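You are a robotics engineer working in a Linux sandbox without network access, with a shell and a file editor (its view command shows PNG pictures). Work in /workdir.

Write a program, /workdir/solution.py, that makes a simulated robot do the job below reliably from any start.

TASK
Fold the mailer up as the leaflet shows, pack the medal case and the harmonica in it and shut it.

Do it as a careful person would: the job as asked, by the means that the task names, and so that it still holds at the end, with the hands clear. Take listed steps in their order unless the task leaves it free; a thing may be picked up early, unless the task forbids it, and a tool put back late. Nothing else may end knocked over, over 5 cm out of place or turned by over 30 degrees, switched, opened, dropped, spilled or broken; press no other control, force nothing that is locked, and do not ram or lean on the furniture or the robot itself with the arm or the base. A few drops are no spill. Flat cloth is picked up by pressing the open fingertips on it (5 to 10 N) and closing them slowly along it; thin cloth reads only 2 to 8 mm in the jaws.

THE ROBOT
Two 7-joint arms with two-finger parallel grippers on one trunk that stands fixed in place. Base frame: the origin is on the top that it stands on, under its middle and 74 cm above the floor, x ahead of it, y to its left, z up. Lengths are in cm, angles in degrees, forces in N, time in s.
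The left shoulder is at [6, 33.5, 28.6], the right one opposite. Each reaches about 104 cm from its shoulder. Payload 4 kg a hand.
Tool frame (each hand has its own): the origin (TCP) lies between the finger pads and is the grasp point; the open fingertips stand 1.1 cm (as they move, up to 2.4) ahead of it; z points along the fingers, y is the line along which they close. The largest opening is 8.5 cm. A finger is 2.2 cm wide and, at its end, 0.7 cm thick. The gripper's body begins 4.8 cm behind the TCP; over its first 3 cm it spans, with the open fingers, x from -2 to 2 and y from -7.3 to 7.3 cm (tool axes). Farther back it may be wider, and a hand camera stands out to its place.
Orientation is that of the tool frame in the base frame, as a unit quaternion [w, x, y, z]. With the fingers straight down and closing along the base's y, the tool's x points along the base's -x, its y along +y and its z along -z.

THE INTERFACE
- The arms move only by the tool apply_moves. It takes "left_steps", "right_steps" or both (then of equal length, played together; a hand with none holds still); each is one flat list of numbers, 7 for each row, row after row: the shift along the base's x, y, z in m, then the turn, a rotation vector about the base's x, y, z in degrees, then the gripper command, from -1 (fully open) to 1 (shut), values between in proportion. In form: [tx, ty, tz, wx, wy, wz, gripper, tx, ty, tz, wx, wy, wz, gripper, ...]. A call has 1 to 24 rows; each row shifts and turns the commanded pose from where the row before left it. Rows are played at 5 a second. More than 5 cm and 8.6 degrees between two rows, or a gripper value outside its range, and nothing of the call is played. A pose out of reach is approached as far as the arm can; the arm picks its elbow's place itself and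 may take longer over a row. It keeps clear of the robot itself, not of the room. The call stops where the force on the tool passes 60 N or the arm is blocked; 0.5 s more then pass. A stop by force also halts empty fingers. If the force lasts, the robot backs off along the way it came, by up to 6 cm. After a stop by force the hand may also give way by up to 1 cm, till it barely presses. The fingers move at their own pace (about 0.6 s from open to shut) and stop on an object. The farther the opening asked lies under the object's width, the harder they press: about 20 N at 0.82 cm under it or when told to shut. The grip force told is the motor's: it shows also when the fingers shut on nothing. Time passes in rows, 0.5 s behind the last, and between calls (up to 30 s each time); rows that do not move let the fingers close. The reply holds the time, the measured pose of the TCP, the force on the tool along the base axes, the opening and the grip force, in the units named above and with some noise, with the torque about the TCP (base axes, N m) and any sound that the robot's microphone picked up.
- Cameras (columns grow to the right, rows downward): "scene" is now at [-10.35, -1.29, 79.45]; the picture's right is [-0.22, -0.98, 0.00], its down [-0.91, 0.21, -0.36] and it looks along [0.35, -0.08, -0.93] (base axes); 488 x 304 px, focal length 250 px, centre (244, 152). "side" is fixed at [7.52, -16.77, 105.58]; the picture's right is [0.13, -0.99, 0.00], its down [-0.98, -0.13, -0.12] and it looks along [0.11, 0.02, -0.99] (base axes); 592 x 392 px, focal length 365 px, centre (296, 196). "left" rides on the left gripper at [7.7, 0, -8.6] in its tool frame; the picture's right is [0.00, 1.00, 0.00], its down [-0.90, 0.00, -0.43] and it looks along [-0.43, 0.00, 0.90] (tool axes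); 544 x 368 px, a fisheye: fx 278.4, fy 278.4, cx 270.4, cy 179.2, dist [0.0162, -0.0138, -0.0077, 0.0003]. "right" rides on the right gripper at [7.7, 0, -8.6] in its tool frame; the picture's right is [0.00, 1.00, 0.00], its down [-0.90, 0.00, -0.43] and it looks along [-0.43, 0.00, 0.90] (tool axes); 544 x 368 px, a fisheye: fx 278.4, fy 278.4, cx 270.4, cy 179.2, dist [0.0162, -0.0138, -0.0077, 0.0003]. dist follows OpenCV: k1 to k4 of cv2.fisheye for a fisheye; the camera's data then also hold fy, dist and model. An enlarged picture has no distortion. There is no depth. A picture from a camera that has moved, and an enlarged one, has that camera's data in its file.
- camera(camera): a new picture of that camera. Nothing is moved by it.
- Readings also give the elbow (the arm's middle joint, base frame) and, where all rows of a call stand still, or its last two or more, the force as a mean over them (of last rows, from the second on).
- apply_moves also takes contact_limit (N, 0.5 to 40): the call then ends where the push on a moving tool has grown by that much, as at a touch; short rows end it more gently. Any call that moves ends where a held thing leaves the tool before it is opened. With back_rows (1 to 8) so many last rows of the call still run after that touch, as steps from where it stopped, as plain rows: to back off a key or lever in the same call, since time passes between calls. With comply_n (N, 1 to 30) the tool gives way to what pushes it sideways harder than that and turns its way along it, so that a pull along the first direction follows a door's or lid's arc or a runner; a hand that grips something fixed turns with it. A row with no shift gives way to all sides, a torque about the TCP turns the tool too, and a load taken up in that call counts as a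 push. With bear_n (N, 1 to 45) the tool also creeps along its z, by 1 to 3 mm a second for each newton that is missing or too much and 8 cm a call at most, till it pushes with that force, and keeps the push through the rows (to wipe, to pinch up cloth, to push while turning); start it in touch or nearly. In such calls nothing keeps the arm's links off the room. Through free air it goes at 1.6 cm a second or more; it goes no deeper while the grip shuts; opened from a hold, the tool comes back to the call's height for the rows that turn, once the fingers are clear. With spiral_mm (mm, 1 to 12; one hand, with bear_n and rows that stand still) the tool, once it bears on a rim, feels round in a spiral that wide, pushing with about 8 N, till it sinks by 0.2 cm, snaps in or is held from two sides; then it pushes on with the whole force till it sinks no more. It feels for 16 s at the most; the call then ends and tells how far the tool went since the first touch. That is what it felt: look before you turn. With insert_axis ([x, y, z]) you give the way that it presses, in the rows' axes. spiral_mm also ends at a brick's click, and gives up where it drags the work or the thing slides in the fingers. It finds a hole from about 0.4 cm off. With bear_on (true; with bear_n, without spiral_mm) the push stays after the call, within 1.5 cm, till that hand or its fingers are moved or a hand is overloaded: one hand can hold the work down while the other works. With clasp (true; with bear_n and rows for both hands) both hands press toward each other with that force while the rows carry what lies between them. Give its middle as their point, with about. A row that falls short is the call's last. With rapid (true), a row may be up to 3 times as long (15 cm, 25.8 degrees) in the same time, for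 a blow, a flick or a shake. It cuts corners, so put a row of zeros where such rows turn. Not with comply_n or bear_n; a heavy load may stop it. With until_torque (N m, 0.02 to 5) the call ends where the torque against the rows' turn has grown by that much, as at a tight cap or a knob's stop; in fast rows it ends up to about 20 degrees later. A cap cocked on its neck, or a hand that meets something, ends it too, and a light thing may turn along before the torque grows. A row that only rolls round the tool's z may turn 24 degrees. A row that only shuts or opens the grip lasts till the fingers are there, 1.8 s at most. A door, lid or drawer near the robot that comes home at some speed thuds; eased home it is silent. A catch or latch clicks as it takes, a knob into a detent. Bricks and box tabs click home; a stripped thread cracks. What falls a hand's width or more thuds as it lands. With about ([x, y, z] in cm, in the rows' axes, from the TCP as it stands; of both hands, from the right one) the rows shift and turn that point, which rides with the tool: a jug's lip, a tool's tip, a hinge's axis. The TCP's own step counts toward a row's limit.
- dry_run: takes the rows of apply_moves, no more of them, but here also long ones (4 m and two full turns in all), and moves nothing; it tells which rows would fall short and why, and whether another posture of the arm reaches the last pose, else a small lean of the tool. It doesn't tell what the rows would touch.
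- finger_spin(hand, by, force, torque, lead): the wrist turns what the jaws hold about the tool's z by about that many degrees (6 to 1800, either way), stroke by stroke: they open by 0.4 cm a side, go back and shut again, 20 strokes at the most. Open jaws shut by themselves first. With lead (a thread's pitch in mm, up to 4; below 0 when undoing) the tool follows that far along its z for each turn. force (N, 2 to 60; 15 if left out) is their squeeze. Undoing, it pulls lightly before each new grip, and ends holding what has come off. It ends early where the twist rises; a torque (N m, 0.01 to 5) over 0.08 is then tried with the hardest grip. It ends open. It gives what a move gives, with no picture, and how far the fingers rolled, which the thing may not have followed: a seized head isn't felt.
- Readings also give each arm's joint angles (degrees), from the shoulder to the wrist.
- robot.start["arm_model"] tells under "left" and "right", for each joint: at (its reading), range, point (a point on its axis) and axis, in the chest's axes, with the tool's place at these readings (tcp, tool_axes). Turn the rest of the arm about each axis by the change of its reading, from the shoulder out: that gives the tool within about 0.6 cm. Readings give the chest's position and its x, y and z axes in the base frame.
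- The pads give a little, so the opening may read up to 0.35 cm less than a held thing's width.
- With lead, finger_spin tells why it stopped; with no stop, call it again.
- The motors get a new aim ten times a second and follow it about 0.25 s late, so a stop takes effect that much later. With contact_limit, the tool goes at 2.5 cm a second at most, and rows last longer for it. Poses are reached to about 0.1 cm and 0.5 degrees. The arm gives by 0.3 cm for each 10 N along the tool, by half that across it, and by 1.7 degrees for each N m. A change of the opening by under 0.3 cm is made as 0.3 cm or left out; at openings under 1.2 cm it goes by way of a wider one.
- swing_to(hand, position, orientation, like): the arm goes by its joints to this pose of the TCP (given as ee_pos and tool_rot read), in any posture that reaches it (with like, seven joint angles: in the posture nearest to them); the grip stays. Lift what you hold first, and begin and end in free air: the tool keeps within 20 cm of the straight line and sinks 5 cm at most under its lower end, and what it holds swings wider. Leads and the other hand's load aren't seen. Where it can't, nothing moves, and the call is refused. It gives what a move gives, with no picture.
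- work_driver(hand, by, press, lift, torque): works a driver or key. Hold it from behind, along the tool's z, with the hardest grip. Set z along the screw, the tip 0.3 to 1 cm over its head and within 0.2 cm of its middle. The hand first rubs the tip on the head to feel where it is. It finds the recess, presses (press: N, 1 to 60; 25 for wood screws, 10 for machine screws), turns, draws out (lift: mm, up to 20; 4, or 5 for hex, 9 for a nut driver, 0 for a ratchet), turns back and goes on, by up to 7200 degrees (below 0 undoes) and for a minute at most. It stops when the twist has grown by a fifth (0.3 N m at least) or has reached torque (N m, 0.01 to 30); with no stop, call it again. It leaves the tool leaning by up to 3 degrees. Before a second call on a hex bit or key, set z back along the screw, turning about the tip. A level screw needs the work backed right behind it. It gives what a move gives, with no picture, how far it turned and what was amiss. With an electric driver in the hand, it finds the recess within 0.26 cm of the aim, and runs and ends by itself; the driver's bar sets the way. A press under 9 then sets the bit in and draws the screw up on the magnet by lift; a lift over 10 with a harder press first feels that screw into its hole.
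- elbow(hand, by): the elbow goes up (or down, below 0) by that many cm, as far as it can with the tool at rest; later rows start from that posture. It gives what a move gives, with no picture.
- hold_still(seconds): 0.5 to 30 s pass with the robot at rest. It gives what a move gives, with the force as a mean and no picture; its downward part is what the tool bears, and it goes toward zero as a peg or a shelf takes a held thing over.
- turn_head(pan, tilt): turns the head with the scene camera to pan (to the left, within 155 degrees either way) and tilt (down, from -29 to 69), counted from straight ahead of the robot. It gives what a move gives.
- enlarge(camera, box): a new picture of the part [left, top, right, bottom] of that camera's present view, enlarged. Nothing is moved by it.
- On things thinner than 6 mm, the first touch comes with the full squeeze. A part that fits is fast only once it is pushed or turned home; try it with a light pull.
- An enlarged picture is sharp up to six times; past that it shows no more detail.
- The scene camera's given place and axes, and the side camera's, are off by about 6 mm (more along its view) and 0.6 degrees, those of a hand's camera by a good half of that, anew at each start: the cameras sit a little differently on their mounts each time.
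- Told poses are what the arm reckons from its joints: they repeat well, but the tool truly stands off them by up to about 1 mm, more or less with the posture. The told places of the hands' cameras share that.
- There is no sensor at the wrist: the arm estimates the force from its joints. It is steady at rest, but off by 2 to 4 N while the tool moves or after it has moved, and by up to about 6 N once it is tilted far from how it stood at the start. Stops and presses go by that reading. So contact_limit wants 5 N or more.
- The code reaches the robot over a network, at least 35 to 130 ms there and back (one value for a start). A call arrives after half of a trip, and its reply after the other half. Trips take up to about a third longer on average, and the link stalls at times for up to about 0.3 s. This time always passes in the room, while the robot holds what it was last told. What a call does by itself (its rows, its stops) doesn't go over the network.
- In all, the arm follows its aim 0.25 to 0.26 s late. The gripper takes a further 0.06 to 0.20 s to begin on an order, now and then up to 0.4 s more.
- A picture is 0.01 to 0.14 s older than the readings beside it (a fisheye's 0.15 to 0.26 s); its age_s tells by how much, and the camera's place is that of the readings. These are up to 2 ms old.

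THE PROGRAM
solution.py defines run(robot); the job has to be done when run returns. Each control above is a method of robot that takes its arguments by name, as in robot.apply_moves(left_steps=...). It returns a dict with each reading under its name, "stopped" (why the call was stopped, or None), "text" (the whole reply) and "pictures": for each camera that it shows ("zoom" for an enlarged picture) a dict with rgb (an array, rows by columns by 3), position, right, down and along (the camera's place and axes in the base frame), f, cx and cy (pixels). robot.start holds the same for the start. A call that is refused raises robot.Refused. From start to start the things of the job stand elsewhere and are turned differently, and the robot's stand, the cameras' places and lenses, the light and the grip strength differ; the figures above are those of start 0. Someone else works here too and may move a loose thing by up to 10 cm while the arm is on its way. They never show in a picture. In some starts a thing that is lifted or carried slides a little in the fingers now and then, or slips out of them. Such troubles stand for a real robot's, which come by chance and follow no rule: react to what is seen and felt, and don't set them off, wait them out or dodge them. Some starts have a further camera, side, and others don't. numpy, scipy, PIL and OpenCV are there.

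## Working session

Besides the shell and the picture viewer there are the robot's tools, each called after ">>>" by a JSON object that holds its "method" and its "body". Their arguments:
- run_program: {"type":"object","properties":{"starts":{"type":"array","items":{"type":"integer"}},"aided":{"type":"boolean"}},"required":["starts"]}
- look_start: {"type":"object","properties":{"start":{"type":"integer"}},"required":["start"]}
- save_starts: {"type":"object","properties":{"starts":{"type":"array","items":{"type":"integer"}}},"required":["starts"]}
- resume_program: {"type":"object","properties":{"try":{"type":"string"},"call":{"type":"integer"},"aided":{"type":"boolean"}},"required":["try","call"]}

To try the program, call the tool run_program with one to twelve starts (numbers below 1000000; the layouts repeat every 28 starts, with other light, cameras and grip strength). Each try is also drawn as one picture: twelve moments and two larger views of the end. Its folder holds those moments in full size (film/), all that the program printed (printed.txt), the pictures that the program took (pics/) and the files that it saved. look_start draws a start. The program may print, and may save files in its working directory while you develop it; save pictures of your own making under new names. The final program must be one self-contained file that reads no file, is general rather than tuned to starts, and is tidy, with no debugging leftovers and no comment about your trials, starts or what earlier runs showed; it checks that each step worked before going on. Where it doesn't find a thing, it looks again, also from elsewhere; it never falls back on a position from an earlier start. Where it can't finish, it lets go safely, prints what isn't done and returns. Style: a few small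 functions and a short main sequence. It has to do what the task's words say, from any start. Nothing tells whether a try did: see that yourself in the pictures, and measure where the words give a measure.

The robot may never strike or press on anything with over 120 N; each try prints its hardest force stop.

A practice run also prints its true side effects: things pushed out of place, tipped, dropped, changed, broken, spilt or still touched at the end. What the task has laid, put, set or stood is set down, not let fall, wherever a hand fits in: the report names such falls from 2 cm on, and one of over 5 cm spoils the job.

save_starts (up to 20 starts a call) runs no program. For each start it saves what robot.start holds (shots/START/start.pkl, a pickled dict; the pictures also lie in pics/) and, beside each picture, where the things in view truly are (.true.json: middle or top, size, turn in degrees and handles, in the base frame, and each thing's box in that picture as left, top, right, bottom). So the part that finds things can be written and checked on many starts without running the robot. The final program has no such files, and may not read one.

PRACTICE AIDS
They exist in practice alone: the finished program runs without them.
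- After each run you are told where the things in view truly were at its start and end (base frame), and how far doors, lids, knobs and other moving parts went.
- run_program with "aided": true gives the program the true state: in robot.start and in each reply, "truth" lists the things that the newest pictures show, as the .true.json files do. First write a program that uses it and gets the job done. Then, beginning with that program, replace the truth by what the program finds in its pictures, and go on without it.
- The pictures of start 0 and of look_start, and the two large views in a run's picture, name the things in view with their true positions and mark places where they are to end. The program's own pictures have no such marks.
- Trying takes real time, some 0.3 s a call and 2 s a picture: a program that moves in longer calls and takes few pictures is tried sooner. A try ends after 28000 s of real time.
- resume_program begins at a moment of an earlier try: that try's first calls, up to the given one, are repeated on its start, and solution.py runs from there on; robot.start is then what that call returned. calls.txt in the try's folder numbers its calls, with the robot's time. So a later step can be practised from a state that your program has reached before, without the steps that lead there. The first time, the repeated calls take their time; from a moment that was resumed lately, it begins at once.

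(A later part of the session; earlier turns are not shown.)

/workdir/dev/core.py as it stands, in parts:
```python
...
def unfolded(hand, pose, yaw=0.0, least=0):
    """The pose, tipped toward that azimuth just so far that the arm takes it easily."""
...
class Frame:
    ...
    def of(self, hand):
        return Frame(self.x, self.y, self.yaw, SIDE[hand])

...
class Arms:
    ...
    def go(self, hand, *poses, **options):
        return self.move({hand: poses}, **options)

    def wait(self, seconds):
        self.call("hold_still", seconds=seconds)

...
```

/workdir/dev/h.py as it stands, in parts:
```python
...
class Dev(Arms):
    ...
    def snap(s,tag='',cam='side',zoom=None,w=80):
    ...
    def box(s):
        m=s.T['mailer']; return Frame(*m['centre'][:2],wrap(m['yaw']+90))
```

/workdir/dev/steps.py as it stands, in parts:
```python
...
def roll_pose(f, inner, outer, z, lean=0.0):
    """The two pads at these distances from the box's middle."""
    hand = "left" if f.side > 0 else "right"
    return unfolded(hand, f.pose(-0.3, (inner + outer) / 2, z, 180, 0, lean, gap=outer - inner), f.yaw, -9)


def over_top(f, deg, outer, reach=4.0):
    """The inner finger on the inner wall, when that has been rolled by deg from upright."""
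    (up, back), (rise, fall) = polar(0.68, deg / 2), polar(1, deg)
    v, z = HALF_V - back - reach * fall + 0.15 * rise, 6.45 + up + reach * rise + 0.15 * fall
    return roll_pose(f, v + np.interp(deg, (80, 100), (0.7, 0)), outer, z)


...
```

```bash
cd /workdir && dev/lg
```

```text
#2 SNAP 0 BW=78 FW=85 LBE=-4 LFE=-5 LWT=1 RBE=92 box=(21.4, 3.3, 0.2, 16.0, 0)
#6 SNAP on D=10 RBE=93 RFE=96 rF[-2, -3, 18] g0.0
#9 SNAP dragged D=8 RBE=94 RDW=-1 rF[3, 2, 20] g0.0
#12 SNAP away BW=85 RBE=93 rF[1, -1, 3] g0.0
#19 SNAP p1 RIW=44 RWT=3 box=(21.3, 3.4, 0.2, 16.0, 0) rF[4, -15, 15] g4.3
#22 SNAP p2 RIW=10 RWT=-2 rF[0, 0, 1] g4.0
#25 SNAP p3 RIW=50 ROW=6 RWT=13 rF[0, -2, 2] g4.1
#28 SNAP p4 RIW=22 ROW=1 RWT=1 rF[1, 1, 3] g4.0
#34 SNAP up LFE=-4 RIW=39 ROW=6 RWT=8 rF[0, -3, 0] g0.0
#37 SNAP up RIW=50 ROW=18 RWT=13 rF[0, -4, 1] g0.0
#40 SNAP up RIW=61 ROW=40 RWT=12 rF[-1, -3, 1] g0.5
#43 SNAP up RIW=63 ROW=64 rF[1, 1, 2] g2.7
#46 SNAP up RIW=64 ROW=83 RWT=11 rF[0, -2, 3] g4.2
#49 SNAP (95, 11.3) RBE=95 RIW=83 ROW=91 RWT=13 rF[-1, 0, 5] g6.2
#52 SNAP (110, 10.6) RBE=94 RIW=100 RWT=11 rF[1, 1, 4] g5.6
#55 SNAP (150, 9.55) RBE=90 RFE=90 RIW=138 ROW=90 RWT=9 rF[2, 3, 3] g3.1
#58 SNAP (170, 9.5) RIW=131 RWT=32 rF[-2, 10, 6] g1.8
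#61 SNAP (180, 9.45) RIW=125 RWT=49 rF[-3, 8, 6] g1.2
#64 SNAP pinched RIW=122 RWT=58 rF[0, 7, 3] g0.9
#67 SNAP open RIW=120 RWT=47 rF[0, 3, 3] g3.0
```

```bash
cd /workdir && cat > dev/t.py <<'E'
def run(robot):
    s=Dev(robot); s.gap.update(left=8.5,right=0); s.quiet=True
    s.snap('0'); f=s.box().of('right'); H='right'
    for z in (2.0,1.5,1.0):
        s.go(H,*[roll_pose(f,9,9,z)]*3,step=.3,go_on=True); s.snap('down%s'%z)
    s.wait(5); s.snap('w')
    s.go(H,*[roll_pose(f,7.5,10.5,1.0)]*3,go_on=True); s.snap('open')
E
dev/mk steps t; tail -8 runs/048*/calls.txt
```

```text
179 263.4 s camera
180 263.4 s camera
181 265.0 s apply_moves
182 265.1 s camera
183 265.2 s camera
184 267.4 s apply_moves
185 267.4 s camera
186 267.5 s camera
```

>>> {"method": "resume_program", "body": {"try": "048_start19", "call": 181, "aided": true}}

```text
start 19: the program ran to its end; ended at 278 s after 17 calls; force stops 0; side effects: kb box is still touched; kb box right inner is still touched; kb box left side is still touched; picture: runs/049_start19/film.png
truly, at the start (base frame, cm): mailer middle [20.2, -0.4, 0.2], turned 63.0 degrees; medal case middle [16.4, -39.7, 1.0], turned -122.0 degrees; mailer inside top [19.9, -0.2, 0.3], turned 63.0 degrees; harmonica middle [28.0, 41.8, 1.0], turned 156.0 degrees; mailer right front ear middle [33.2, 5.8, 0.2], turned to -0.0 degrees (shut 90.0, open 0.0); mailer right inner wall middle [29.1, 16.8, 0.2], turned to 0.0 degrees (shut 90.0, open 0.0); mailer right wall top middle [27.5, 13.8, 0.2], turned to 0.0 degrees (shut 90.0, open 0.0); mailer right outer wall middle [25.9, 10.7, 0.2], turned to -0.0 degrees (shut 90.0, open 0.0); mailer front wall middle [28.0, -4.4, 0.2], turned to 0.0 degrees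 (shut 90.0, open 0.0); mailer right back ear middle [17.8, 13.8, 0.2], turned to 0.0 degrees (shut 90.0, open 0.0); fan vane middle [-1.5, -78.7, 3.0], turned -90.0 degrees; fan vane middle [-1.5, -66.3, 3.0], turned 90.0 degrees; mailer back wall middle [12.4, 3.6, 0.2], turned to -0.0 degrees (shut 90.0, open 0.0); mailer right lid wing middle [9.5, 16.9, 0.2], turned to 0.0 degrees (shut 90.0, open 0.0)
truly, at the end (base frame, cm): mailer middle [21.3, 3.3, 0.2], turned -74.0 degrees; medal case middle [16.4, -39.7, 1.0], turned -122.0 degrees; mailer inside top [21.6, 3.5, 0.3], turned -74.0 degrees; harmonica middle [28.0, 41.8, 1.0], turned 156.0 degrees; mailer right outer wall middle [23.8, -5.7, 3.3], turned to 89.8 degrees (shut 90.0, open 0.0); mailer right inner wall middle [23.5, -4.6, 3.8], turned to 115.9 degrees (shut 90.0, open 0.0); mailer right front ear middle [20.4, -6.2, 3.4], turned to 89.5 degrees (shut 90.0, open 0.0); mailer right wall top middle [23.7, -5.4, 6.7], turned to 54.9 degrees (shut 90.0, open 0.0); mailer right back ear middle [27.0, -4.4, 3.4], turned to 89.5 degrees (shut 90.0, open 0.0); mailer left outer wall middle [17.9, 15.4, 0.1], turned to -0.1 degrees (shut 90.0, open 0.0); mailer left front ear middle [12.3, 12.8, 3.1], turned to -4.5 degrees (shut 90.0, open 0.0); mailer left wall top middle [17.0, 18.7, 0.1], turned to 0.9 degrees (shut 90.0, open 0.0); mailer left back ear middle [24.0, 16.0, 3.1], turned to -4.3 degrees (shut 90.0, open 0.0); mailer front wall middle [15.6, 1.8, 3.3], turned to 85.4 degrees (shut 90.0, open 0.0); mailer left inner wall middle [16.0, 22.0, 0.2], turned to -0.0 degrees (shut 90.0, open 0.0); mailer right lid wing middle [29.8, -5.2, 12.0], turned to -0.9 degrees (shut 90.0, open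 0.0)
truly, parts that move: mailer right front ear turns from 90 (shut) to 0 (open) degrees: -0 at the start, -0 to 96.1 on the way, 89.5 at the end; mailer right inner wall turns from 90 (shut) to 0 (open) degrees: 0 at the start, 0 to 138.1 on the way, 115.9 at the end; mailer right wall top turns from 90 (shut) to 0 (open) degrees: 0 at the start, -2.5 to 63.7 on the way, 54.9 at the end; mailer right outer wall turns from 90 (shut) to 0 (open) degrees: -0 at the start, -0.1 to 90.8 on the way, 89.8 at the end; mailer front wall turns from 90 (shut) to 0 (open) degrees: 0 at the start, 0 to 85.4 on the way, 85.4 at the end; mailer right back ear turns from 90 (shut) to 0 (open) degrees: 0 at the start, 0 to 95.2 on the way, 89.5 at the end; mailer back wall turns from 90 (shut) to 0 (open) degrees: -0 at the start, -0 to 84.8 on the way, 84.7 at the end; mailer right lid wing turns from 90 (shut) to 0 (open) degrees: 0 at the start, -0.9 to 0.1 on the way, -0.9 at the end
```

```bash
cd /workdir && dev/lg
```

```text
#2 SNAP 0 FW=85 LBE=-4 LFE=-4 LWT=1 RBE=90 RFE=90 RIW=122 RDW=-1 ROW=90 RWT=58 box=(21.3, 3.4, 0.2, 16.0, 0)
#5 SNAP down2.0 RIW=121 RWT=59 rF[-1, 6, 17] g0.9
#8 SNAP down1.5 RIW=120 RWT=60 rF[-2, 4, 30] g0.9
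#11 SNAP down1.0 RIW=119 RWT=61 rF[-3, 0, 44] g0.9
#14 SNAP w RIW=116 RWT=64 rF[-2, 1, 40] g0.9
#17 SNAP open RWT=55 box=(21.3, 3.3, 0.2, 16.0, 0) rF[1, 1, 2] g3.0
```

```bash
cd /workdir && cat > dev/t.py <<'E'
def run(robot):
    s=Dev(robot); s.gap.update(left=8.5,right=4.2); s.quiet=True
    s.snap('0'); f=s.box().of('right'); H='right'
    for p in ((5.6,8.9,8.0),(5.4,8.9,7.2),(5.4,8.9,6.8),(5.0,8.5,6.4),(4.5,8.0,6.0)):
        s.go(H,*[roll_pose(f,*p)]*2,step=.5,go_on=True); s.snap(str(p))
    s.wait(8); s.snap('w')
    s.go(H,roll_pose(f,4.8,8.3,7.2),roll_pose(f,4.8,11.3,7.2),step=.5); s.snap('up')
    for part in (((110, 10.6),), ((125, 10), (140, 9.7), (150, 9.6)), ((160, 9.55), (170, 9.5)), ((180, 9.45),)):
        s.go(H, *[over_top(f, *p) for p in part], step=0.6, go_on=True)
        s.snap(str(part[-1]))
    s.go(H, *[roll_pose(f, 8.95, 9.05, 2.45)] * 4, go_on=True); s.snap('pinched')
    s.go(H, *[roll_pose(f, 7.5, 10.5, 2.45)] * 3, go_on=True); s.snap('open')
E
dev/mk steps t; sed -n 160,166p runs/048*/calls.txt
```

```text
160 254.5 s apply_moves
161 254.5 s camera
162 254.6 s camera
163 255.8 s apply_moves
164 255.8 s camera
165 255.9 s camera
166 257.5 s apply_moves
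```

>>> {"method": "resume_program", "body": {"try": "048_start19", "call": 163, "aided": true}}

```text
start 19: the program ran to its end; ended at 284 s after 41 calls; force stops 0; side effects: kb box is still touched; kb box right inner is still touched; kb box left side is still touched; picture: runs/050_start19/film.png
truly, at the start (base frame, cm): mailer middle [20.2, -0.4, 0.2], turned 63.0 degrees; medal case middle [16.4, -39.7, 1.0], turned -122.0 degrees; mailer inside top [19.9, -0.2, 0.3], turned 63.0 degrees; harmonica middle [28.0, 41.8, 1.0], turned 156.0 degrees; mailer right front ear middle [33.2, 5.8, 0.2], turned to -0.0 degrees (shut 90.0, open 0.0); mailer right inner wall middle [29.1, 16.8, 0.2], turned to 0.0 degrees (shut 90.0, open 0.0); mailer right wall top middle [27.5, 13.8, 0.2], turned to 0.0 degrees (shut 90.0, open 0.0); mailer right outer wall middle [25.9, 10.7, 0.2], turned to -0.0 degrees (shut 90.0, open 0.0); mailer front wall middle [28.0, -4.4, 0.2], turned to 0.0 degrees (shut 90.0, open 0.0); mailer right back ear middle [17.8, 13.8, 0.2], turned to 0.0 degrees (shut 90.0, open 0.0); fan vane middle [-1.5, -78.7, 3.0], turned -90.0 degrees; fan vane middle [-1.5, -66.3, 3.0], turned 90.0 degrees; mailer back wall middle [12.4, 3.6, 0.2], turned to -0.0 degrees (shut 90.0, open 0.0); mailer right lid wing middle [9.5, 16.9, 0.2], turned to 0.0 degrees (shut 90.0, open 0.0)
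truly, at the end (base frame, cm): mailer middle [21.2, 3.4, 0.2], turned -74.0 degrees; medal case middle [16.4, -39.7, 1.0], turned -122.0 degrees; mailer inside top [21.6, 3.5, 0.3], turned -74.0 degrees; harmonica middle [28.0, 41.8, 1.0], turned 156.0 degrees; mailer right inner wall middle [23.4, -4.3, 4.0], turned to 118.6 degrees (shut 90.0, open 0.0); mailer right outer wall middle [23.7, -5.6, 3.3], turned to 89.6 degrees (shut 90.0, open 0.0); mailer right wall top middle [23.7, -5.4, 6.7], turned to 45.1 degrees (shut 90.0, open 0.0); mailer right front ear middle [20.3, -6.2, 3.4], turned to 89.5 degrees (shut 90.0, open 0.0); mailer left outer wall middle [17.9, 15.4, 0.1], turned to -0.1 degrees (shut 90.0, open 0.0); mailer right back ear middle [27.0, -4.3, 3.4], turned to 89.4 degrees (shut 90.0, open 0.0); mailer left front ear middle [12.3, 12.8, 3.1], turned to -4.5 degrees (shut 90.0, open 0.0); mailer left wall top middle [16.9, 18.8, 0.1], turned to 0.9 degrees (shut 90.0, open 0.0); mailer left back ear middle [24.1, 16.1, 3.1], turned to -4.3 degrees (shut 90.0, open 0.0); mailer right lid wing middle [29.9, -5.1, 12.0], turned to -0.9 degrees (shut 90.0, open 0.0); mailer front wall middle [15.5, 1.8, 3.3], turned to 84.7 degrees (shut 90.0, open 0.0); mailer left inner wall middle [16.0, 22.1, 0.2], turned to -0.0 degrees (shut 90.0, open 0.0)
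truly, parts that move: mailer right front ear turns from 90 (shut) to 0 (open) degrees: -0 at the start, -0 to 149.7 on the way, 89.5 at the end; mailer right inner wall turns from 90 (shut) to 0 (open) degrees: 0 at the start, 0 to 134.3 on the way, 118.6 at the end; mailer right wall top turns from 90 (shut) to 0 (open) degrees: 0 at the start, -2.5 to 58.1 on the way, 45.1 at the end; mailer right outer wall turns from 90 (shut) to 0 (open) degrees: -0 at the start, -0.1 to 93.9 on the way, 89.6 at the end; mailer front wall turns from 90 (shut) to 0 (open) degrees: 0 at the start, 0 to 85.1 on the way, 84.7 at the end; mailer right back ear turns from 90 (shut) to 0 (open) degrees: 0 at the start, 0 to 143.3 on the way, 89.4 at the end; mailer back wall turns from 90 (shut) to 0 (open) degrees: -0 at the start, -0 to 84.8 on the way, 84.7 at the end; mailer right lid wing turns from 90 (shut) to 0 (open) degrees: 0 at the start, -0.9 to 0.1 on the way, -0.9 at the end
```

```bash
cd /workdir && dev/lg
```

```text
#2 SNAP 0 FW=85 LBE=-4 LFE=-4 LWT=1 RBE=93 RFE=96 RIW=64 RDW=-1 ROW=83 RWT=11 box=(21.3, 3.4, 0.2, 16.0, 0)
#5 SNAP (5.6, 8.9, 8.0) D=8 RBE=95 RIW=66 ROW=91 RWT=13 rF[1, -2, 4] g3.3
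#8 SNAP (5.4, 8.9, 7.2) RBE=94 RIW=78 rF[1, 3, 4] g3.5
#11 SNAP (5.4, 8.9, 6.8) RBE=104 RFE=107 RIW=81 ROW=92 RWT=14 rF[2, -2, 6] g3.5
#14 SNAP (5.0, 8.5, 6.4) RBE=120 RFE=124 RIW=85 RWT=15 rF[4, -5, 8] g3.6
#17 SNAP (4.5, 8.0, 6.0) RBE=143 RFE=149 RIW=90 ROW=94 RWT=14 rF[6, -12, 13] g3.6
#20 SNAP w RFE=150 RWT=13 box=(21.2, 3.4, 0.2, 16.0, 0) rF[5, -12, 13] g3.6
#23 SNAP up FW=84 RBE=93 RFE=98 RIW=87 ROW=86 RWT=9 rF[0, 1, 3] g6.5
#26 SNAP (110, 10.6) RIW=99 ROW=88 RWT=11 rF[0, 1, 4] g5.6
#27 t=278 r[23.2, -4.2, 3.3] F[0, 0, 2] g3.1 j58,28,-9,133,40,17,91 sw6 stopped in row 5 (right hand): the held thing left the tool; the commanded pose is now the measured one
#29 SNAP (150, 9.6) RBE=91 RFE=91 RIW=134 ROW=90 rF[0, 0, 2] g3.1
#32 SNAP (170, 9.5) FW=85 RBE=90 RFE=90 RIW=129 RWT=36 rF[1, 2, 8] g1.8
#35 SNAP (180, 9.45) RIW=124 RWT=51 rF[2, 0, 6] g1.2
#38 SNAP pinched RIW=121 RWT=58 rF[1, 1, 4] g0.9
#41 SNAP open RBE=89 RIW=119 RWT=45 rF[0, 1, 2] g3.0
```

```bash
cd /workdir && python3 - <<'E'
s=open('dev/t.py').read()
s=s.replace("((5.6,8.9,8.0),(5.4,8.9,7.2),(5.4,8.9,6.8),(5.0,8.5,6.4),(4.5,8.0,6.0))","((5.6,8.4,8.0),(5.4,8.4,7.2),(5.4,8.4,6.6),(5.0,8.0,6.3),(4.5,7.5,6.0),(4.0,7.0,5.7))")
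s=s.replace("s.quiet=True","s.quiet=False").replace("s.wait(8); s.snap('w')","s.quiet=True; s.wait(8); s.snap('w')").replace("roll_pose(f,4.8,8.3,7.2)","roll_pose(f,4.8,7.8,7.3)")
open('dev/t.py','w').write(s)
E
dev/mk steps t
```

```text
(no output)
```

>>> {"method": "resume_program", "body": {"try": "048_start19", "call": 163, "aided": true}}

```text
start 19: the program ran to its end; ended at 279 s after 32 calls; force stops 1, the hardest at 66 N; side effects: kb box is still touched; kb box right inner is still touched; kb box left side is still touched; picture: runs/051_start19/film.png
truly, at the start (base frame, cm): mailer middle [20.2, -0.4, 0.2], turned 63.0 degrees; medal case middle [16.4, -39.7, 1.0], turned -122.0 degrees; mailer inside top [19.9, -0.2, 0.3], turned 63.0 degrees; harmonica middle [28.0, 41.8, 1.0], turned 156.0 degrees; mailer right front ear middle [33.2, 5.8, 0.2], turned to -0.0 degrees (shut 90.0, open 0.0); mailer right inner wall middle [29.1, 16.8, 0.2], turned to 0.0 degrees (shut 90.0, open 0.0); mailer right wall top middle [27.5, 13.8, 0.2], turned to 0.0 degrees (shut 90.0, open 0.0); mailer right outer wall middle [25.9, 10.7, 0.2], turned to -0.0 degrees (shut 90.0, open 0.0); mailer front wall middle [28.0, -4.4, 0.2], turned to 0.0 degrees (shut 90.0, open 0.0); mailer right back ear middle [17.8, 13.8, 0.2], turned to 0.0 degrees (shut 90.0, open 0.0); fan vane middle [-1.5, -78.7, 3.0], turned -90.0 degrees; fan vane middle [-1.5, -66.3, 3.0], turned 90.0 degrees; mailer back wall middle [12.4, 3.6, 0.2], turned to -0.0 degrees (shut 90.0, open 0.0); mailer right lid wing middle [9.5, 16.9, 0.2], turned to 0.0 degrees (shut 90.0, open 0.0)
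truly, at the end (base frame, cm): mailer middle [21.0, 3.9, 0.2], turned -75.0 degrees; medal case middle [16.4, -39.7, 1.0], turned -122.0 degrees; mailer inside top [21.4, 4.0, 0.3], turned -75.0 degrees; harmonica middle [28.0, 41.8, 1.0], turned 156.0 degrees; mailer right inner wall middle [23.9, -6.4, 5.7], turned to 8.7 degrees (shut 90.0, open 0.0); mailer left outer wall middle [17.7, 16.0, 0.2], turned to -0.0 degrees (shut 90.0, open 0.0); mailer left front ear middle [12.1, 13.4, 3.1], turned to -4.5 degrees (shut 90.0, open 0.0); mailer right front ear middle [20.1, -5.6, 3.4], turned to 91.9 degrees (shut 90.0, open 0.0); mailer right wall top middle [24.7, -9.5, 4.3], turned to 108.8 degrees (shut 90.0, open 0.0); mailer right back ear middle [26.7, -3.8, 3.4], turned to 91.3 degrees (shut 90.0, open 0.0); mailer right outer wall middle [24.2, -7.4, 2.2], turned to 39.3 degrees (shut 90.0, open 0.0); mailer right lid wing middle [29.6, -4.6, 12.0], turned to -0.9 degrees (shut 90.0, open 0.0); mailer left wall top middle [16.8, 19.3, 0.2], turned to 0.9 degrees (shut 90.0, open 0.0); mailer left back ear middle [23.9, 16.6, 3.1], turned to -4.3 degrees (shut 90.0, open 0.0); mailer front wall middle [15.3, 2.4, 3.3], turned to 85.1 degrees (shut 90.0, open 0.0); mailer left inner wall middle [15.9, 22.6, 0.2], turned to -0.0 degrees (shut 90.0, open 0.0)
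truly, parts that move: mailer right front ear turns from 90 (shut) to 0 (open) degrees: -0 at the start, -0 to 100.1 on the way, 91.9 at the end; mailer right inner wall turns from 90 (shut) to 0 (open) degrees: 0 at the start, 0 to 76.5 on the way, 8.7 at the end; mailer right wall top turns from 90 (shut) to 0 (open) degrees: 0 at the start, 0 to 109.2 on the way, 108.8 at the end; mailer right outer wall turns from 90 (shut) to 0 (open) degrees: -0 at the start, -0 to 91.1 on the way, 39.3 at the end; mailer front wall turns from 90 (shut) to 0 (open) degrees: 0 at the start, 0 to 85.1 on the way, 85.1 at the end; mailer right back ear turns from 90 (shut) to 0 (open) degrees: 0 at the start, 0 to 99.1 on the way, 91.3 at the end; mailer back wall turns from 90 (shut) to 0 (open) degrees: -0 at the start, -0 to -0 on the way, -0 at the end; mailer right lid wing turns from 90 (shut) to 0 (open) degrees: 0 at the start, -0.9 to 0 on the way, -0.9 at the end
```

```bash
cd /workdir && dev/lg
```

```text
#2 SNAP 0 FW=85 LBE=-4 LFE=-4 LWT=1 RBE=93 RFE=96 RIW=64 RDW=-1 ROW=83 RWT=11 box=(21.3, 3.4, 0.2, 16.0, 0)
#3 t=258 r[23.0, -3.5, 8.1] F[-1, -2, 3] g2.8 j52,22,-19,129,30,29,100 sw8
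#5 SNAP (5.6, 8.4, 8.0) D=8 RBE=95 RIW=67 ROW=91 RWT=12
#6 t=259 r[22.9, -3.3, 7.4] F[0, 1, 6] g3.1 j53,23,-18,129,32,27,99 sw8
#8 SNAP (5.4, 8.4, 7.2) RIW=76 RWT=13
#9 t=261 r[22.9, -3.3, 7.2] F[2, -2, 16] g3.0 j53,23,-18,129,32,28,98 sw8
#11 SNAP (5.4, 8.4, 6.6) RBE=99 RFE=100 RIW=65 RWT=33
#12 t=262 r[22.8, -2.9, 6.8] F[0, -1, 13] g3.0 j54,24,-17,128,33,27,97 sw8
#14 SNAP (5.0, 8.0, 6.3) RIW=51 RWT=68
#15 t=264 r[22.7, -2.3, 6.3] F[2, 0, 8] g3.0 j55,25,-16,128,33,26,96 sw8
#17 SNAP (4.5, 7.5, 6.0) RBE=93 RFE=96 RIW=58 ROW=87 RWT=66
#18 t=265 r[22.5, -1.9, 5.9] F[0, 0, 5] g3.0 j56,26,-16,128,34,26,95 sw8
#20 SNAP (4.0, 7.0, 5.7) RBE=89 RFE=90 RIW=62 ROW=85 RWT=67
#23 SNAP w  rF[0, 0, 5] g3.0
#26 SNAP up RBE=88 RFE=89 RIW=49 ROW=49 RWT=46 rF[1, 3, 2] g6.5
#29 SNAP (110, 10.6) RBE=84 RIW=54 ROW=45 RWT=65 rF[2, -4, 15] g5.8
#30 t=279 r[23.4, -5.2, 5.7] F[1, 0, 3] g3.6 j54,26,-16,130,36,27,95 sw8 stopped in row 5 (right hand): the force on the tool passed its limit at 66 N (the readings are from after the stop); th
#32 SNAP ABORT RBE=91 RFE=92 RIW=9 ROW=39 RWT=109 box=(21.0, 3.9, 0.2, 15.0, 0) rF[1, 0, 3] g3.6
```

```bash
cd /workdir && cat > dev/t.py <<'E'
def run(robot):
    s=Dev(robot); s.gap.update(left=8.5,right=4.2); s.quiet=True
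    s.snap('0'); f=s.box().of('right'); H='right'
    def G(*ps):
        s.go(H,*[roll_pose(f,*p) for p in ps],step=.5,go_on=True); s.snap(str(ps[-1]))
    G((5.6,8.4,8.0),(5.4,8.4,7.2),(5.4,8.4,6.6))
    G((5.4,8.35,6.2)); G((5.4,8.3,5.9))
    s.wait(6); s.snap('w')
    G((5.6,8.4,6.9)); G((7,14.5,6.9)); G((6.6,13.5,5.3)); G((5.8,9.7,4.6))
    for part in (((140, 9.6), (150, 9.6)), ((160, 9.55), (170, 9.5)), ((180, 9.45),)):
        s.go(H, *[over_top(f, *p) for p in part], step=0.6, go_on=True)
        s.snap(str(part[-1]))
    s.go(H, *[roll_pose(f, 8.95, 9.05, 2.45)] * 4, go_on=True); s.snap('pinched')
    s.go(H, *[roll_pose(f, 7.5, 10.5, 2.45)] * 3, go_on=True); s.snap('open')
E
dev/mk steps t
```

```text
(no output)
```

>>> {"method": "resume_program", "body": {"try": "048_start19", "call": 163, "aided": true}}

```text
start 19: the program ran to its end; ended at 276 s after 29 calls; force stops 1, the hardest at 61 N; side effects: kb box is still touched; kb box right side is still touched; kb box right roll is still touched; kb box right inner is still touched; kb box left side is still touched; picture: runs/052_start19/film.png
truly, at the start (base frame, cm): mailer middle [20.2, -0.4, 0.2], turned 63.0 degrees; medal case middle [16.4, -39.7, 1.0], turned -122.0 degrees; mailer inside top [19.9, -0.2, 0.3], turned 63.0 degrees; harmonica middle [28.0, 41.8, 1.0], turned 156.0 degrees; mailer right front ear middle [33.2, 5.8, 0.2], turned to -0.0 degrees (shut 90.0, open 0.0); mailer right inner wall middle [29.1, 16.8, 0.2], turned to 0.0 degrees (shut 90.0, open 0.0); mailer right wall top middle [27.5, 13.8, 0.2], turned to 0.0 degrees (shut 90.0, open 0.0); mailer right outer wall middle [25.9, 10.7, 0.2], turned to -0.0 degrees (shut 90.0,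 open 0.0); mailer front wall middle [28.0, -4.4, 0.2], turned to 0.0 degrees (shut 90.0, open 0.0); mailer right back ear middle [17.8, 13.8, 0.2], turned to 0.0 degrees (shut 90.0, open 0.0); fan vane middle [-1.5, -78.7, 3.0], turned -90.0 degrees; fan vane middle [-1.5, -66.3, 3.0], turned 90.0 degrees; mailer back wall middle [12.4, 3.6, 0.2], turned to -0.0 degrees (shut 90.0, open 0.0); mailer right lid wing middle [9.5, 16.9, 0.2], turned to 0.0 degrees (shut 90.0, open 0.0)
truly, at the end (base frame, cm): mailer middle [21.3, 3.5, 0.2], turned -74.0 degrees; medal case middle [16.4, -39.7, 1.0], turned -122.0 degrees; mailer inside top [21.7, 3.6, 0.3], turned -74.0 degrees; harmonica middle [28.0, 41.8, 1.0], turned 156.0 degrees; mailer right inner wall middle [23.3, -3.5, 6.1], turned to 111.6 degrees (shut 90.0, open 0.0); mailer right wall top middle [24.1, -6.3, 6.8], turned to 3.5 degrees (shut 90.0, open 0.0); mailer left outer wall middle [17.8, 15.5, 0.2], turned to -0.0 degrees (shut 90.0, open 0.0); mailer left front ear middle [12.6, 12.9, 3.2], turned to -4.5 degrees (shut 90.0, open 0.0); mailer right outer wall middle [24.0, -5.9, 3.3], turned to 82.2 degrees (shut 90.0, open 0.0); mailer right front ear middle [19.9, -4.7, 3.1], turned to 128.1 degrees (shut 90.0, open 0.0); mailer right back ear middle [26.7, -4.1, 3.1], turned to 94.5 degrees (shut 90.0, open 0.0); mailer right lid wing middle [28.6, -5.4, 11.9], turned to -0.8 degrees (shut 90.0, open 0.0); mailer left wall top middle [16.9, 18.8, 0.2], turned to 0.9 degrees (shut 90.0, open 0.0); mailer left back ear middle [23.7, 16.1, 3.2], turned to -4.3 degrees (shut 90.0, open 0.0); mailer front wall middle [16.0, 2.0, 3.3], turned to 92.0 degrees (shut 90.0, open 0.0); mailer left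 inner wall middle [15.9, 22.1, 0.2], turned to -0.0 degrees (shut 90.0, open 0.0)
truly, parts that move: mailer right front ear turns from 90 (shut) to 0 (open) degrees: -0 at the start, -0 to 128.1 on the way, 128.1 at the end; mailer right inner wall turns from 90 (shut) to 0 (open) degrees: 0 at the start, 0 to 111.6 on the way, 111.6 at the end; mailer right wall top turns from 90 (shut) to 0 (open) degrees: 0 at the start, 0 to 72.6 on the way, 3.5 at the end; mailer right outer wall turns from 90 (shut) to 0 (open) degrees: -0 at the start, -0 to 90.9 on the way, 82.2 at the end; mailer front wall turns from 90 (shut) to 0 (open) degrees: 0 at the start, 0 to 92 on the way, 92 at the end; mailer right back ear turns from 90 (shut) to 0 (open) degrees: 0 at the start, 0 to 127.2 on the way, 94.5 at the end; mailer back wall turns from 90 (shut) to 0 (open) degrees: -0 at the start, -0 to -0 on the way, -0 at the end; mailer right lid wing turns from 90 (shut) to 0 (open) degrees: 0 at the start, -0.9 to 0 on the way, -0.8 at the end
```

```bash
cd /workdir && dev/lg
```

```text
#2 SNAP 0 FW=85 LBE=-4 LFE=-4 LWT=1 RBE=93 RFE=96 RIW=64 RDW=-1 ROW=83 RWT=11 box=(21.3, 3.4, 0.2, 16.0, 0)
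#5 SNAP (5.4, 8.4, 6.6) D=8 RBE=97 RFE=98 RIW=62 ROW=91 RWT=40 rF[1, 0, 13] g2.9
#8 SNAP (5.4, 8.35, 6.2) RIW=50 RWT=71 rF[0, -1, 12] g2.9
#11 SNAP (5.4, 8.3, 5.9) RBE=90 RFE=91 RIW=54 ROW=86 RWT=72 rF[1, 0, 8] g2.9
#14 SNAP w RBE=89 RFE=89 RIW=56 ROW=85 RWT=73 rF[1, 1, 7] g2.9
#17 SNAP (5.6, 8.4, 6.9) RBE=88 RIW=49 ROW=76 RWT=57 rF[0, 0, 2] g2.8
#20 SNAP (7, 14.5, 6.9) RBE=83 RIW=56 ROW=56 RWT=60 rF[0, 5, 3] g7.6
#23 SNAP (6.6, 13.5, 5.3) FW=87 RBE=108 RFE=109 RIW=73 ROW=68 RWT=44 rF[-3, 5, 19] g7.2
#26 SNAP (5.8, 9.7, 4.6) FW=92 RBE=127 RFE=128 RIW=108 ROW=80 RWT=7 rF[3, -10, 32] g4.9
#27 t=276 r[23.4, -4.5, 5.9] F[1, -4, 11] g4.2 j51,24,-15,134,37,18,96 sw7 stopped in row 3 (right hand): the force on the tool passed its limit at 61 N (the readings are from after the stop); th
#29 SNAP ABORT RBE=95 RIW=111 ROW=82 RWT=4 box=(21.3, 3.5, 0.2, 16.0, 0) rF[1, -4, 11] g4.2
```

```bash
cd /workdir && cat > dev/t.py <<'E'
def run(robot):
    s=Dev(robot); s.gap.update(left=8.5,right=4.2); s.quiet=True
    s.snap('0'); f=s.box().of('right'); H='right'
    def G(*ps):
        s.go(H,*[roll_pose(f,*p) for p in ps],step=.5,go_on=True); s.snap(str(ps[-1]))
    G((5.6,8.4,8.0),(5.4,8.4,7.2),(5.4,8.4,6.6),(5.4,8.35,6.25),(5.4,8.35,6.25))
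    G((5.0,8.35,7.1)); G((4.6,12,7.1)); G((4.7,12,5.9)); G((5.0,9.6,5.9))
    G((7.5,9.6,5.9)); G((7.6,9.6,5.0)); G((7.9,9.55,4.0)); G((8.1,9.5,3.0)); G((8.3,9.45,2.0));  G((8.5,9.45,1.0))
    G(*[(8.95,9.05,1)]*4); G(*[(7.5,10.5,1)]*3)
E
dev/mk steps t
```

```text
(no output)
```

>>> {"method": "resume_program", "body": {"try": "048_start19", "call": 163, "aided": true}}

```text
start 19: the program ran to its end; ended at 269 s after 26 calls; force stops 1, the hardest at 66 N; side effects: kb box is still touched; kb box right inner is still touched; kb box left side is still touched; picture: runs/053_start19/film.png
truly, at the start (base frame, cm): mailer middle [20.2, -0.4, 0.2], turned 63.0 degrees; medal case middle [16.4, -39.7, 1.0], turned -122.0 degrees; mailer inside top [19.9, -0.2, 0.3], turned 63.0 degrees; harmonica middle [28.0, 41.8, 1.0], turned 156.0 degrees; mailer right front ear middle [33.2, 5.8, 0.2], turned to -0.0 degrees (shut 90.0, open 0.0); mailer right inner wall middle [29.1, 16.8, 0.2], turned to 0.0 degrees (shut 90.0, open 0.0); mailer right wall top middle [27.5, 13.8, 0.2], turned to 0.0 degrees (shut 90.0, open 0.0); mailer right outer wall middle [25.9, 10.7, 0.2], turned to -0.0 degrees (shut 90.0, open 0.0); mailer front wall middle [28.0, -4.4, 0.2], turned to 0.0 degrees (shut 90.0, open 0.0); mailer right back ear middle [17.8, 13.8, 0.2], turned to 0.0 degrees (shut 90.0, open 0.0); fan vane middle [-1.5, -78.7, 3.0], turned -90.0 degrees; fan vane middle [-1.5, -66.3, 3.0], turned 90.0 degrees; mailer back wall middle [12.4, 3.6, 0.2], turned to -0.0 degrees (shut 90.0, open 0.0); mailer right lid wing middle [9.5, 16.9, 0.2], turned to 0.0 degrees (shut 90.0, open 0.0)
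truly, at the end (base frame, cm): mailer middle [21.2, 3.5, 0.2], turned -74.0 degrees; medal case middle [16.4, -39.7, 1.0], turned -122.0 degrees; mailer inside top [21.6, 3.6, 0.3], turned -74.0 degrees; harmonica middle [28.0, 41.8, 1.0], turned 156.0 degrees; mailer right inner wall middle [24.1, -6.8, 6.1], turned to 54.2 degrees (shut 90.0, open 0.0); mailer left outer wall middle [17.9, 15.5, 0.2], turned to -0.0 degrees (shut 90.0, open 0.0); mailer left front ear middle [12.3, 12.9, 3.1], turned to -4.5 degrees (shut 90.0, open 0.0); mailer right front ear middle [20.2, -5.8, 3.4], turned to 97.8 degrees (shut 90.0, open 0.0); mailer right wall top middle [24.9, -9.7, 4.9], turned to 65.5 degrees (shut 90.0, open 0.0); mailer right back ear middle [27.0, -4.6, 3.3], turned to 84.0 degrees (shut 90.0, open 0.0); mailer left wall top middle [17.0, 18.9, 0.2], turned to 0.9 degrees (shut 90.0, open 0.0); mailer right lid wing middle [29.6, -5.1, 12.0], turned to -0.9 degrees (shut 90.0, open 0.0); mailer right outer wall middle [24.4, -7.7, 2.4], turned to 44.5 degrees (shut 90.0, open 0.0); mailer left back ear middle [24.0, 16.1, 3.1], turned to -4.3 degrees (shut 90.0, open 0.0); mailer front wall middle [15.5, 1.9, 3.3], turned to 84.7 degrees (shut 90.0, open 0.0); mailer left inner wall middle [16.0, 22.2, 0.2], turned to -0.0 degrees (shut 90.0, open 0.0)
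truly, parts that move: mailer right front ear turns from 90 (shut) to 0 (open) degrees: -0 at the start, -0 to 130.8 on the way, 97.8 at the end; mailer right inner wall turns from 90 (shut) to 0 (open) degrees: 0 at the start, 0 to 64.1 on the way, 54.2 at the end; mailer right wall top turns from 90 (shut) to 0 (open) degrees: 0 at the start, 0 to 78 on the way, 65.5 at the end; mailer right outer wall turns from 90 (shut) to 0 (open) degrees: -0 at the start, -0 to 90.9 on the way, 44.5 at the end; mailer front wall turns from 90 (shut) to 0 (open) degrees: 0 at the start, 0 to 85.8 on the way, 84.7 at the end; mailer right back ear turns from 90 (shut) to 0 (open) degrees: 0 at the start, 0 to 130.8 on the way, 84 at the end; mailer back wall turns from 90 (shut) to 0 (open) degrees: -0 at the start, -0 to -0 on the way, -0 at the end; mailer right lid wing turns from 90 (shut) to 0 (open) degrees: 0 at the start, -0.9 to 0 on the way, -0.9 at the end
```

```bash
cd /workdir && dev/lg
```

```text
#2 SNAP 0 FW=85 LBE=-4 LFE=-4 LWT=1 RBE=93 RFE=96 RIW=64 RDW=-1 ROW=83 RWT=11 box=(21.3, 3.4, 0.2, 16.0, 0)
#5 SNAP (5.4, 8.35, 6.25) D=8 RBE=97 RFE=98 RIW=49 ROW=91 RWT=72 rF[0, 2, 11] g2.9
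#8 SNAP (5.0, 8.35, 7.1) RBE=93 RIW=45 ROW=86 RWT=50 rF[0, 0, 3] g3.4
#11 SNAP (4.6, 12, 7.1) RIW=41 ROW=54 RWT=38 rF[0, 2, 2] g7.4
#14 SNAP (4.7, 12, 5.9) RIW=55 ROW=46 RWT=58 rF[0, -1, 6] g7.4
#17 SNAP (5.0, 9.6, 5.9) FW=86 RBE=131 RFE=131 RIW=36 ROW=63 RWT=78 rF[2, -10, 17] g4.8
#20 SNAP (7.5, 9.6, 5.9) FW=85 RBE=89 RFE=98 RIW=52 ROW=49 RWT=66 rF[-4, -1, 16] g2.3
#23 SNAP (7.6, 9.6, 5.0) RBE=90 RIW=53 rF[-4, -3, 39] g2.3
#24 t=268 r[23.1, -4.7, 6.8] F[-1, 0, 10] g1.3 j51,23,-18,131,34,25,98 sw8 stopped in row 2 (right hand): the force on the tool passed its limit at 66 N (the readings are from after the stop); th
#26 SNAP ABORT RBE=84 RIW=54 ROW=44 box=(21.2, 3.5, 0.2, 16.0, 0) rF[-1, 0, 10] g1.3
```

```bash
cd /workdir && cat > dev/t.py <<'E'
def run(robot):
    s=Dev(robot); s.gap.update(left=8.5,right=0); s.quiet=True
    s.snap('0'); f=s.box().of('right'); H='right'
    def G(*ps):
        s.go(H,*[roll_pose(f,*p) for p in ps],step=.3,go_on=True); s.snap(str(ps[-1])+' %.0f'%s.now['right_gripper_force'])
    for g in (.75,.5):
        G(*[(8.2,9.8,2.45)]*3); G((8.2,9.8,3.3)); G(*[(9-g/2,9+g/2,3.3)]*5)
        for z in (2.3,1.3,0.4): G((9-g/2,9+g/2,z))
    G(*[(7.5,10.5,1)]*3)
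E
dev/mk steps t
```

```text
(no output)
```

>>> {"method": "resume_program", "body": {"try": "048_start19", "call": 181, "aided": true}}

```text
start 19: the program ran to its end; ended at 287 s after 41 calls; force stops 0; side effects: kb box is still touched; kb box right inner is still touched; kb box left side is still touched; picture: runs/054_start19/film.png
truly, at the start (base frame, cm): mailer middle [20.2, -0.4, 0.2], turned 63.0 degrees; medal case middle [16.4, -39.7, 1.0], turned -122.0 degrees; mailer inside top [19.9, -0.2, 0.3], turned 63.0 degrees; harmonica middle [28.0, 41.8, 1.0], turned 156.0 degrees; mailer right front ear middle [33.2, 5.8, 0.2], turned to -0.0 degrees (shut 90.0, open 0.0); mailer right inner wall middle [29.1, 16.8, 0.2], turned to 0.0 degrees (shut 90.0, open 0.0); mailer right wall top middle [27.5, 13.8, 0.2], turned to 0.0 degrees (shut 90.0, open 0.0); mailer right outer wall middle [25.9, 10.7, 0.2], turned to -0.0 degrees (shut 90.0, open 0.0); mailer front wall middle [28.0, -4.4, 0.2], turned to 0.0 degrees (shut 90.0, open 0.0); mailer right back ear middle [17.8, 13.8, 0.2], turned to 0.0 degrees (shut 90.0, open 0.0); fan vane middle [-1.5, -78.7, 3.0], turned -90.0 degrees; fan vane middle [-1.5, -66.3, 3.0], turned 90.0 degrees; mailer back wall middle [12.4, 3.6, 0.2], turned to -0.0 degrees (shut 90.0, open 0.0); mailer right lid wing middle [9.5, 16.9, 0.2], turned to 0.0 degrees (shut 90.0, open 0.0)
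truly, at the end (base frame, cm): mailer middle [21.3, 3.3, 0.2], turned -74.0 degrees; medal case middle [16.4, -39.7, 1.0], turned -122.0 degrees; mailer inside top [21.7, 3.4, 0.3], turned -74.0 degrees; harmonica middle [28.0, 41.8, 1.0], turned 156.0 degrees; mailer right outer wall middle [23.8, -5.7, 3.3], turned to 89.9 degrees (shut 90.0, open 0.0); mailer right inner wall middle [23.6, -4.6, 3.8], turned to 118.0 degrees (shut 90.0, open 0.0); mailer right front ear middle [20.5, -6.3, 3.4], turned to 89.5 degrees (shut 90.0, open 0.0); mailer right wall top middle [23.8, -5.4, 6.7], turned to 52.6 degrees (shut 90.0, open 0.0); mailer right back ear middle [27.0, -4.4, 3.4], turned to 89.5 degrees (shut 90.0, open 0.0); mailer left outer wall middle [17.9, 15.4, 0.1], turned to -0.1 degrees (shut 90.0, open 0.0); mailer left front ear middle [12.3, 12.7, 3.1], turned to -4.5 degrees (shut 90.0, open 0.0); mailer left wall top middle [17.0, 18.7, 0.1], turned to 0.9 degrees (shut 90.0, open 0.0); mailer left back ear middle [24.0, 16.0, 3.1], turned to -4.3 degrees (shut 90.0, open 0.0); mailer front wall middle [15.6, 1.7, 3.3], turned to 85.4 degrees (shut 90.0, open 0.0); mailer left inner wall middle [16.0, 22.0, 0.2], turned to -0.0 degrees (shut 90.0, open 0.0); mailer right lid wing middle [29.8, -5.2, 12.0], turned to -0.9 degrees (shut 90.0, open 0.0)
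truly, parts that move: mailer right front ear turns from 90 (shut) to 0 (open) degrees: -0 at the start, -0 to 90 on the way, 89.5 at the end; mailer right inner wall turns from 90 (shut) to 0 (open) degrees: 0 at the start, 0 to 122.2 on the way, 118 at the end; mailer right wall top turns from 90 (shut) to 0 (open) degrees: 0 at the start, 0 to 61.6 on the way, 52.6 at the end; mailer right outer wall turns from 90 (shut) to 0 (open) degrees: -0 at the start, -0 to 90.4 on the way, 89.9 at the end; mailer front wall turns from 90 (shut) to 0 (open) degrees: 0 at the start, 0 to 85.4 on the way, 85.4 at the end; mailer right back ear turns from 90 (shut) to 0 (open) degrees: 0 at the start, 0 to 90 on the way, 89.5 at the end; mailer back wall turns from 90 (shut) to 0 (open) degrees: -0 at the start, -0 to -0 on the way, -0 at the end; mailer right lid wing turns from 90 (shut) to 0 (open) degrees: 0 at the start, -0.9 to 0 on the way, -0.9 at the end
```

```bash
cd /workdir && dev/lg
```

```text
#2 SNAP 0 FW=85 LBE=-4 LFE=-4 LWT=1 RBE=90 RFE=90 RIW=122 RDW=-1 ROW=90 RWT=58 box=(21.3, 3.4, 0.2, 16.0, 0)
#5 SNAP (8.2, 9.8, 2.45) 1 RWT=55 rF[1, 4, 3] g1.6
#8 SNAP (8.2, 9.8, 3.3) 2 RWT=53 rF[0, 6, -2] g1.6
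#11 SNAP (8.625, 9.375, 3.3) 7 RIW=121 RWT=58 rF[-1, 6, 1] g1.0
#14 SNAP (8.625, 9.375, 2.3) 8 RIW=119 RWT=60 rF[-1, 4, 12] g0.9
#17 SNAP (8.625, 9.375, 1.3) 8 RWT=61 rF[0, 5, 12] g0.9
#20 SNAP (8.625, 9.375, 0.4) 8  rF[0, 3, 12] g0.9
#23 SNAP (8.2, 9.8, 2.45) 1 RIW=121 RWT=56 box=(21.3, 3.3, 0.2, 16.0, 0) rF[0, 3, -1] g1.6
#26 SNAP (8.2, 9.8, 3.3) 1 RIW=122 RWT=54 rF[-1, 4, -1] g1.6
#29 SNAP (8.75, 9.25, 3.3) 20 RIW=121 RWT=59 rF[-3, 6, 1] g0.9
#32 SNAP (8.75, 9.25, 2.3) 20 RIW=119 RWT=60 rF[-4, 2, 24] g0.9
#35 SNAP (8.75, 9.25, 1.3) 21 RWT=61 rF[-3, 3, 27] g0.9
#38 SNAP (8.75, 9.25, 0.4) 21 RIW=118 RWT=62 rF[-1, 0, 28] g0.9
#41 SNAP (7.5, 10.5, 1) 1 RWT=53 rF[-1, 0, -1] g3.0
```

```bash
cd /workdir && cat >> dev/steps.py <<'E'


def straddle(f, inner, inner_z, outer, outer_z):
    """The two pads' tips at these distances from the box's middle and these heights."""
    hand = "left" if f.side > 0 else "right"
    lean = np.degrees(np.arctan2(inner_z - outer_z, outer - inner))
    pose = f.pose(-0.3, (inner + outer) / 2, (inner_z + outer_z) / 2, 180, 0, lean, np.hypot(outer - inner, inner_z - outer_z))
    return unfolded(hand, pose, f.yaw, -9)
E
cat > dev/t.py <<'E'
def run(robot):
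    s=Dev(robot); s.gap.update(left=8.5,right=4.2); s.quiet=True
    s.snap('0'); f=s.box().of('right'); H='right'
    def G(*ps):
        s.go(H,*[straddle(f,*p) if len(p)==4 else roll_pose(f,*p) for p in ps],step=.5,go_on=True); s.snap(str(ps[-1]))
    G((5.8,8.4,8.0),(5.8,8.4,7.2),(5.8,8.4,6.6),(5.8,8.35,6.25),(5.8,8.35,6.25))
    G((5.8,6.75,8.35,7.15)); G((5.8,6.7,12.3,7.3)); G((5.8,6.7,12.3,5.85)); G((5.6,6.6,10.6,5.9)); G((5.0,9.6,5.9))
    G((7.0,9.6,5.9)); G((7.4,9.6,5.0)); G((7.9,9.55,4.0)); G((8.1,9.5,3.0)); G((8.3,9.45,2.0));  G((8.5,9.45,1.0))
    G(*[(8.95,9.05,1)]*4); G(*[(7.5,10.5,1)]*3)
E
dev/mk steps t
```

```text
(no output)
```

>>> {"method": "resume_program", "body": {"try": "048_start19", "call": 163, "aided": true}}

```text
start 19: the program ran to its end; ended at 278 s after 44 calls; force stops 0; side effects: kb box is still touched; kb box right inner is still touched; kb box left side is still touched; picture: runs/055_start19/film.png
truly, at the start (base frame, cm): mailer middle [20.2, -0.4, 0.2], turned 63.0 degrees; medal case middle [16.4, -39.7, 1.0], turned -122.0 degrees; mailer inside top [19.9, -0.2, 0.3], turned 63.0 degrees; harmonica middle [28.0, 41.8, 1.0], turned 156.0 degrees; mailer right front ear middle [33.2, 5.8, 0.2], turned to -0.0 degrees (shut 90.0, open 0.0); mailer right inner wall middle [29.1, 16.8, 0.2], turned to 0.0 degrees (shut 90.0, open 0.0); mailer right wall top middle [27.5, 13.8, 0.2], turned to 0.0 degrees (shut 90.0, open 0.0); mailer right outer wall middle [25.9, 10.7, 0.2], turned to -0.0 degrees (shut 90.0, open 0.0); mailer front wall middle [28.0, -4.4, 0.2], turned to 0.0 degrees (shut 90.0, open 0.0); mailer right back ear middle [17.8, 13.8, 0.2], turned to 0.0 degrees (shut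 90.0, open 0.0); fan vane middle [-1.5, -78.7, 3.0], turned -90.0 degrees; fan vane middle [-1.5, -66.3, 3.0], turned 90.0 degrees; mailer back wall middle [12.4, 3.6, 0.2], turned to -0.0 degrees (shut 90.0, open 0.0); mailer right lid wing middle [9.5, 16.9, 0.2], turned to 0.0 degrees (shut 90.0, open 0.0)
truly, at the end (base frame, cm): mailer middle [21.3, 3.4, 0.2], turned -74.0 degrees; medal case middle [16.4, -39.7, 1.0], turned -122.0 degrees; mailer inside top [21.7, 3.5, 0.3], turned -74.0 degrees; harmonica middle [28.0, 41.8, 1.0], turned 156.0 degrees; mailer right outer wall middle [23.8, -5.7, 3.3], turned to 89.2 degrees (shut 90.0, open 0.0); mailer right inner wall middle [23.5, -4.5, 3.7], turned to 102.4 degrees (shut 90.0, open 0.0); mailer right front ear middle [20.4, -6.3, 3.4], turned to 89.4 degrees (shut 90.0, open 0.0); mailer right wall top middle [23.7, -5.4, 6.6], turned to 66.4 degrees (shut 90.0, open 0.0); mailer left outer wall middle [17.9, 15.4, 0.1], turned to -0.1 degrees (shut 90.0, open 0.0); mailer right back ear middle [27.0, -4.4, 3.4], turned to 89.4 degrees (shut 90.0, open 0.0); mailer left front ear middle [12.3, 12.8, 3.1], turned to -4.5 degrees (shut 90.0, open 0.0); mailer left wall top middle [17.0, 18.8, 0.1], turned to 0.9 degrees (shut 90.0, open 0.0); mailer left back ear middle [24.1, 16.1, 3.1], turned to -4.3 degrees (shut 90.0, open 0.0); mailer front wall middle [15.6, 1.8, 3.3], turned to 84.7 degrees (shut 90.0, open 0.0); mailer left inner wall middle [16.0, 22.0, 0.2], turned to -0.0 degrees (shut 90.0, open 0.0); mailer right lid wing middle [30.0, -5.1, 12.0], turned to -0.9 degrees (shut 90.0, open 0.0)
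truly, parts that move: mailer right front ear turns from 90 (shut) to 0 (open) degrees: -0 at the start, -0 to 98 on the way, 89.4 at the end; mailer right inner wall turns from 90 (shut) to 0 (open) degrees: 0 at the start, 0 to 111.2 on the way, 102.4 at the end; mailer right wall top turns from 90 (shut) to 0 (open) degrees: 0 at the start, 0 to 74.9 on the way, 66.4 at the end; mailer right outer wall turns from 90 (shut) to 0 (open) degrees: -0 at the start, -0 to 90.8 on the way, 89.2 at the end; mailer front wall turns from 90 (shut) to 0 (open) degrees: 0 at the start, 0 to 85 on the way, 84.7 at the end; mailer right back ear turns from 90 (shut) to 0 (open) degrees: 0 at the start, 0 to 95.4 on the way, 89.4 at the end; mailer back wall turns from 90 (shut) to 0 (open) degrees: -0 at the start, -0 to -0 on the way, -0 at the end; mailer right lid wing turns from 90 (shut) to 0 (open) degrees: 0 at the start, -0.9 to 0 on the way, -0.9 at the end
```

```bash
cd /workdir && dev/lg
```

```text
#2 SNAP 0 FW=85 LBE=-4 LFE=-4 LWT=1 RBE=93 RFE=96 RIW=64 RDW=-1 ROW=83 RWT=11 box=(21.3, 3.4, 0.2, 16.0, 0)
#5 SNAP (5.8, 8.35, 6.25) D=8 RBE=95 RIW=53 ROW=91 RWT=64 rF[0, 2, 9] g2.7
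#8 SNAP (5.8, 6.75, 8.35, 7.15) RBE=93 RIW=51 ROW=86 RWT=49 rF[1, 0, 2] g2.6
#11 SNAP (5.8, 6.7, 12.3, 7.3) RIW=58 ROW=77 rF[1, 4, 2] g6.5
#14 SNAP (5.8, 6.7, 12.3, 5.85) RIW=59 ROW=75 RWT=50 rF[-1, 1, 3] g6.5
#17 SNAP (5.6, 6.6, 10.6, 5.9) ROW=80 RWT=48 rF[0, -2, 2] g5.0
#20 SNAP (5.0, 9.6, 5.9) RIW=58 ROW=89 RWT=49 rF[0, -1, 2] g4.7
#23 SNAP (7.0, 9.6, 5.9) RFE=98 RIW=68 ROW=90 RWT=55 rF[-2, 1, 2] g2.5
#24 t=268 r[23.3, -4.7, 5.3] F[0, 2, 4] g2.3 j54,25,-13,132,36,22,96 sw7 stopped in row 2 (right hand): the held thing left the tool; the commanded pose is now the measured one
#26 SNAP (7.4, 9.6, 5.0) RFE=95 RIW=73 ROW=89 RWT=67 rF[0, 2, 4] g2.3
#29 SNAP (7.9, 9.55, 4.0) RBE=89 RFE=90 RIW=92 RWT=75 rF[1, 0, 7] g1.6
#30 t=272 r[23.5, -5.1, 3.2] F[1, 1, 4] g1.4 j59,28,-8,134,41,16,92 sw5 stopped in row 2 (right hand): the held thing left the tool; the commanded pose is now the measured one
#32 SNAP (8.1, 9.5, 3.0) RFE=89 RIW=104 RWT=68 rF[1, 1, 4] g1.4
#33 t=273 r[23.5, -5.3, 2.2] F[2, -2, 3] g1.0 j61,29,-4,135,43,14,89 sw3 stopped in row 2 (right hand): the held thing left the tool; the commanded pose is now the measured one
#35 SNAP (8.3, 9.45, 2.0) RBE=90 RFE=90 RIW=111 ROW=90 RWT=69 rF[2, -2, 3] g1.0
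#38 SNAP (8.5, 9.45, 1.0) RIW=110 RWT=70 rF[1, 1, 6] g0.9
#41 SNAP (8.95, 9.05, 1)  rF[2, 1, 7] g0.9
#44 SNAP (7.5, 10.5, 1) RBE=89 RFE=89 RIW=102 ROW=89 RWT=66 rF[0, 2, 3] g3.0
```

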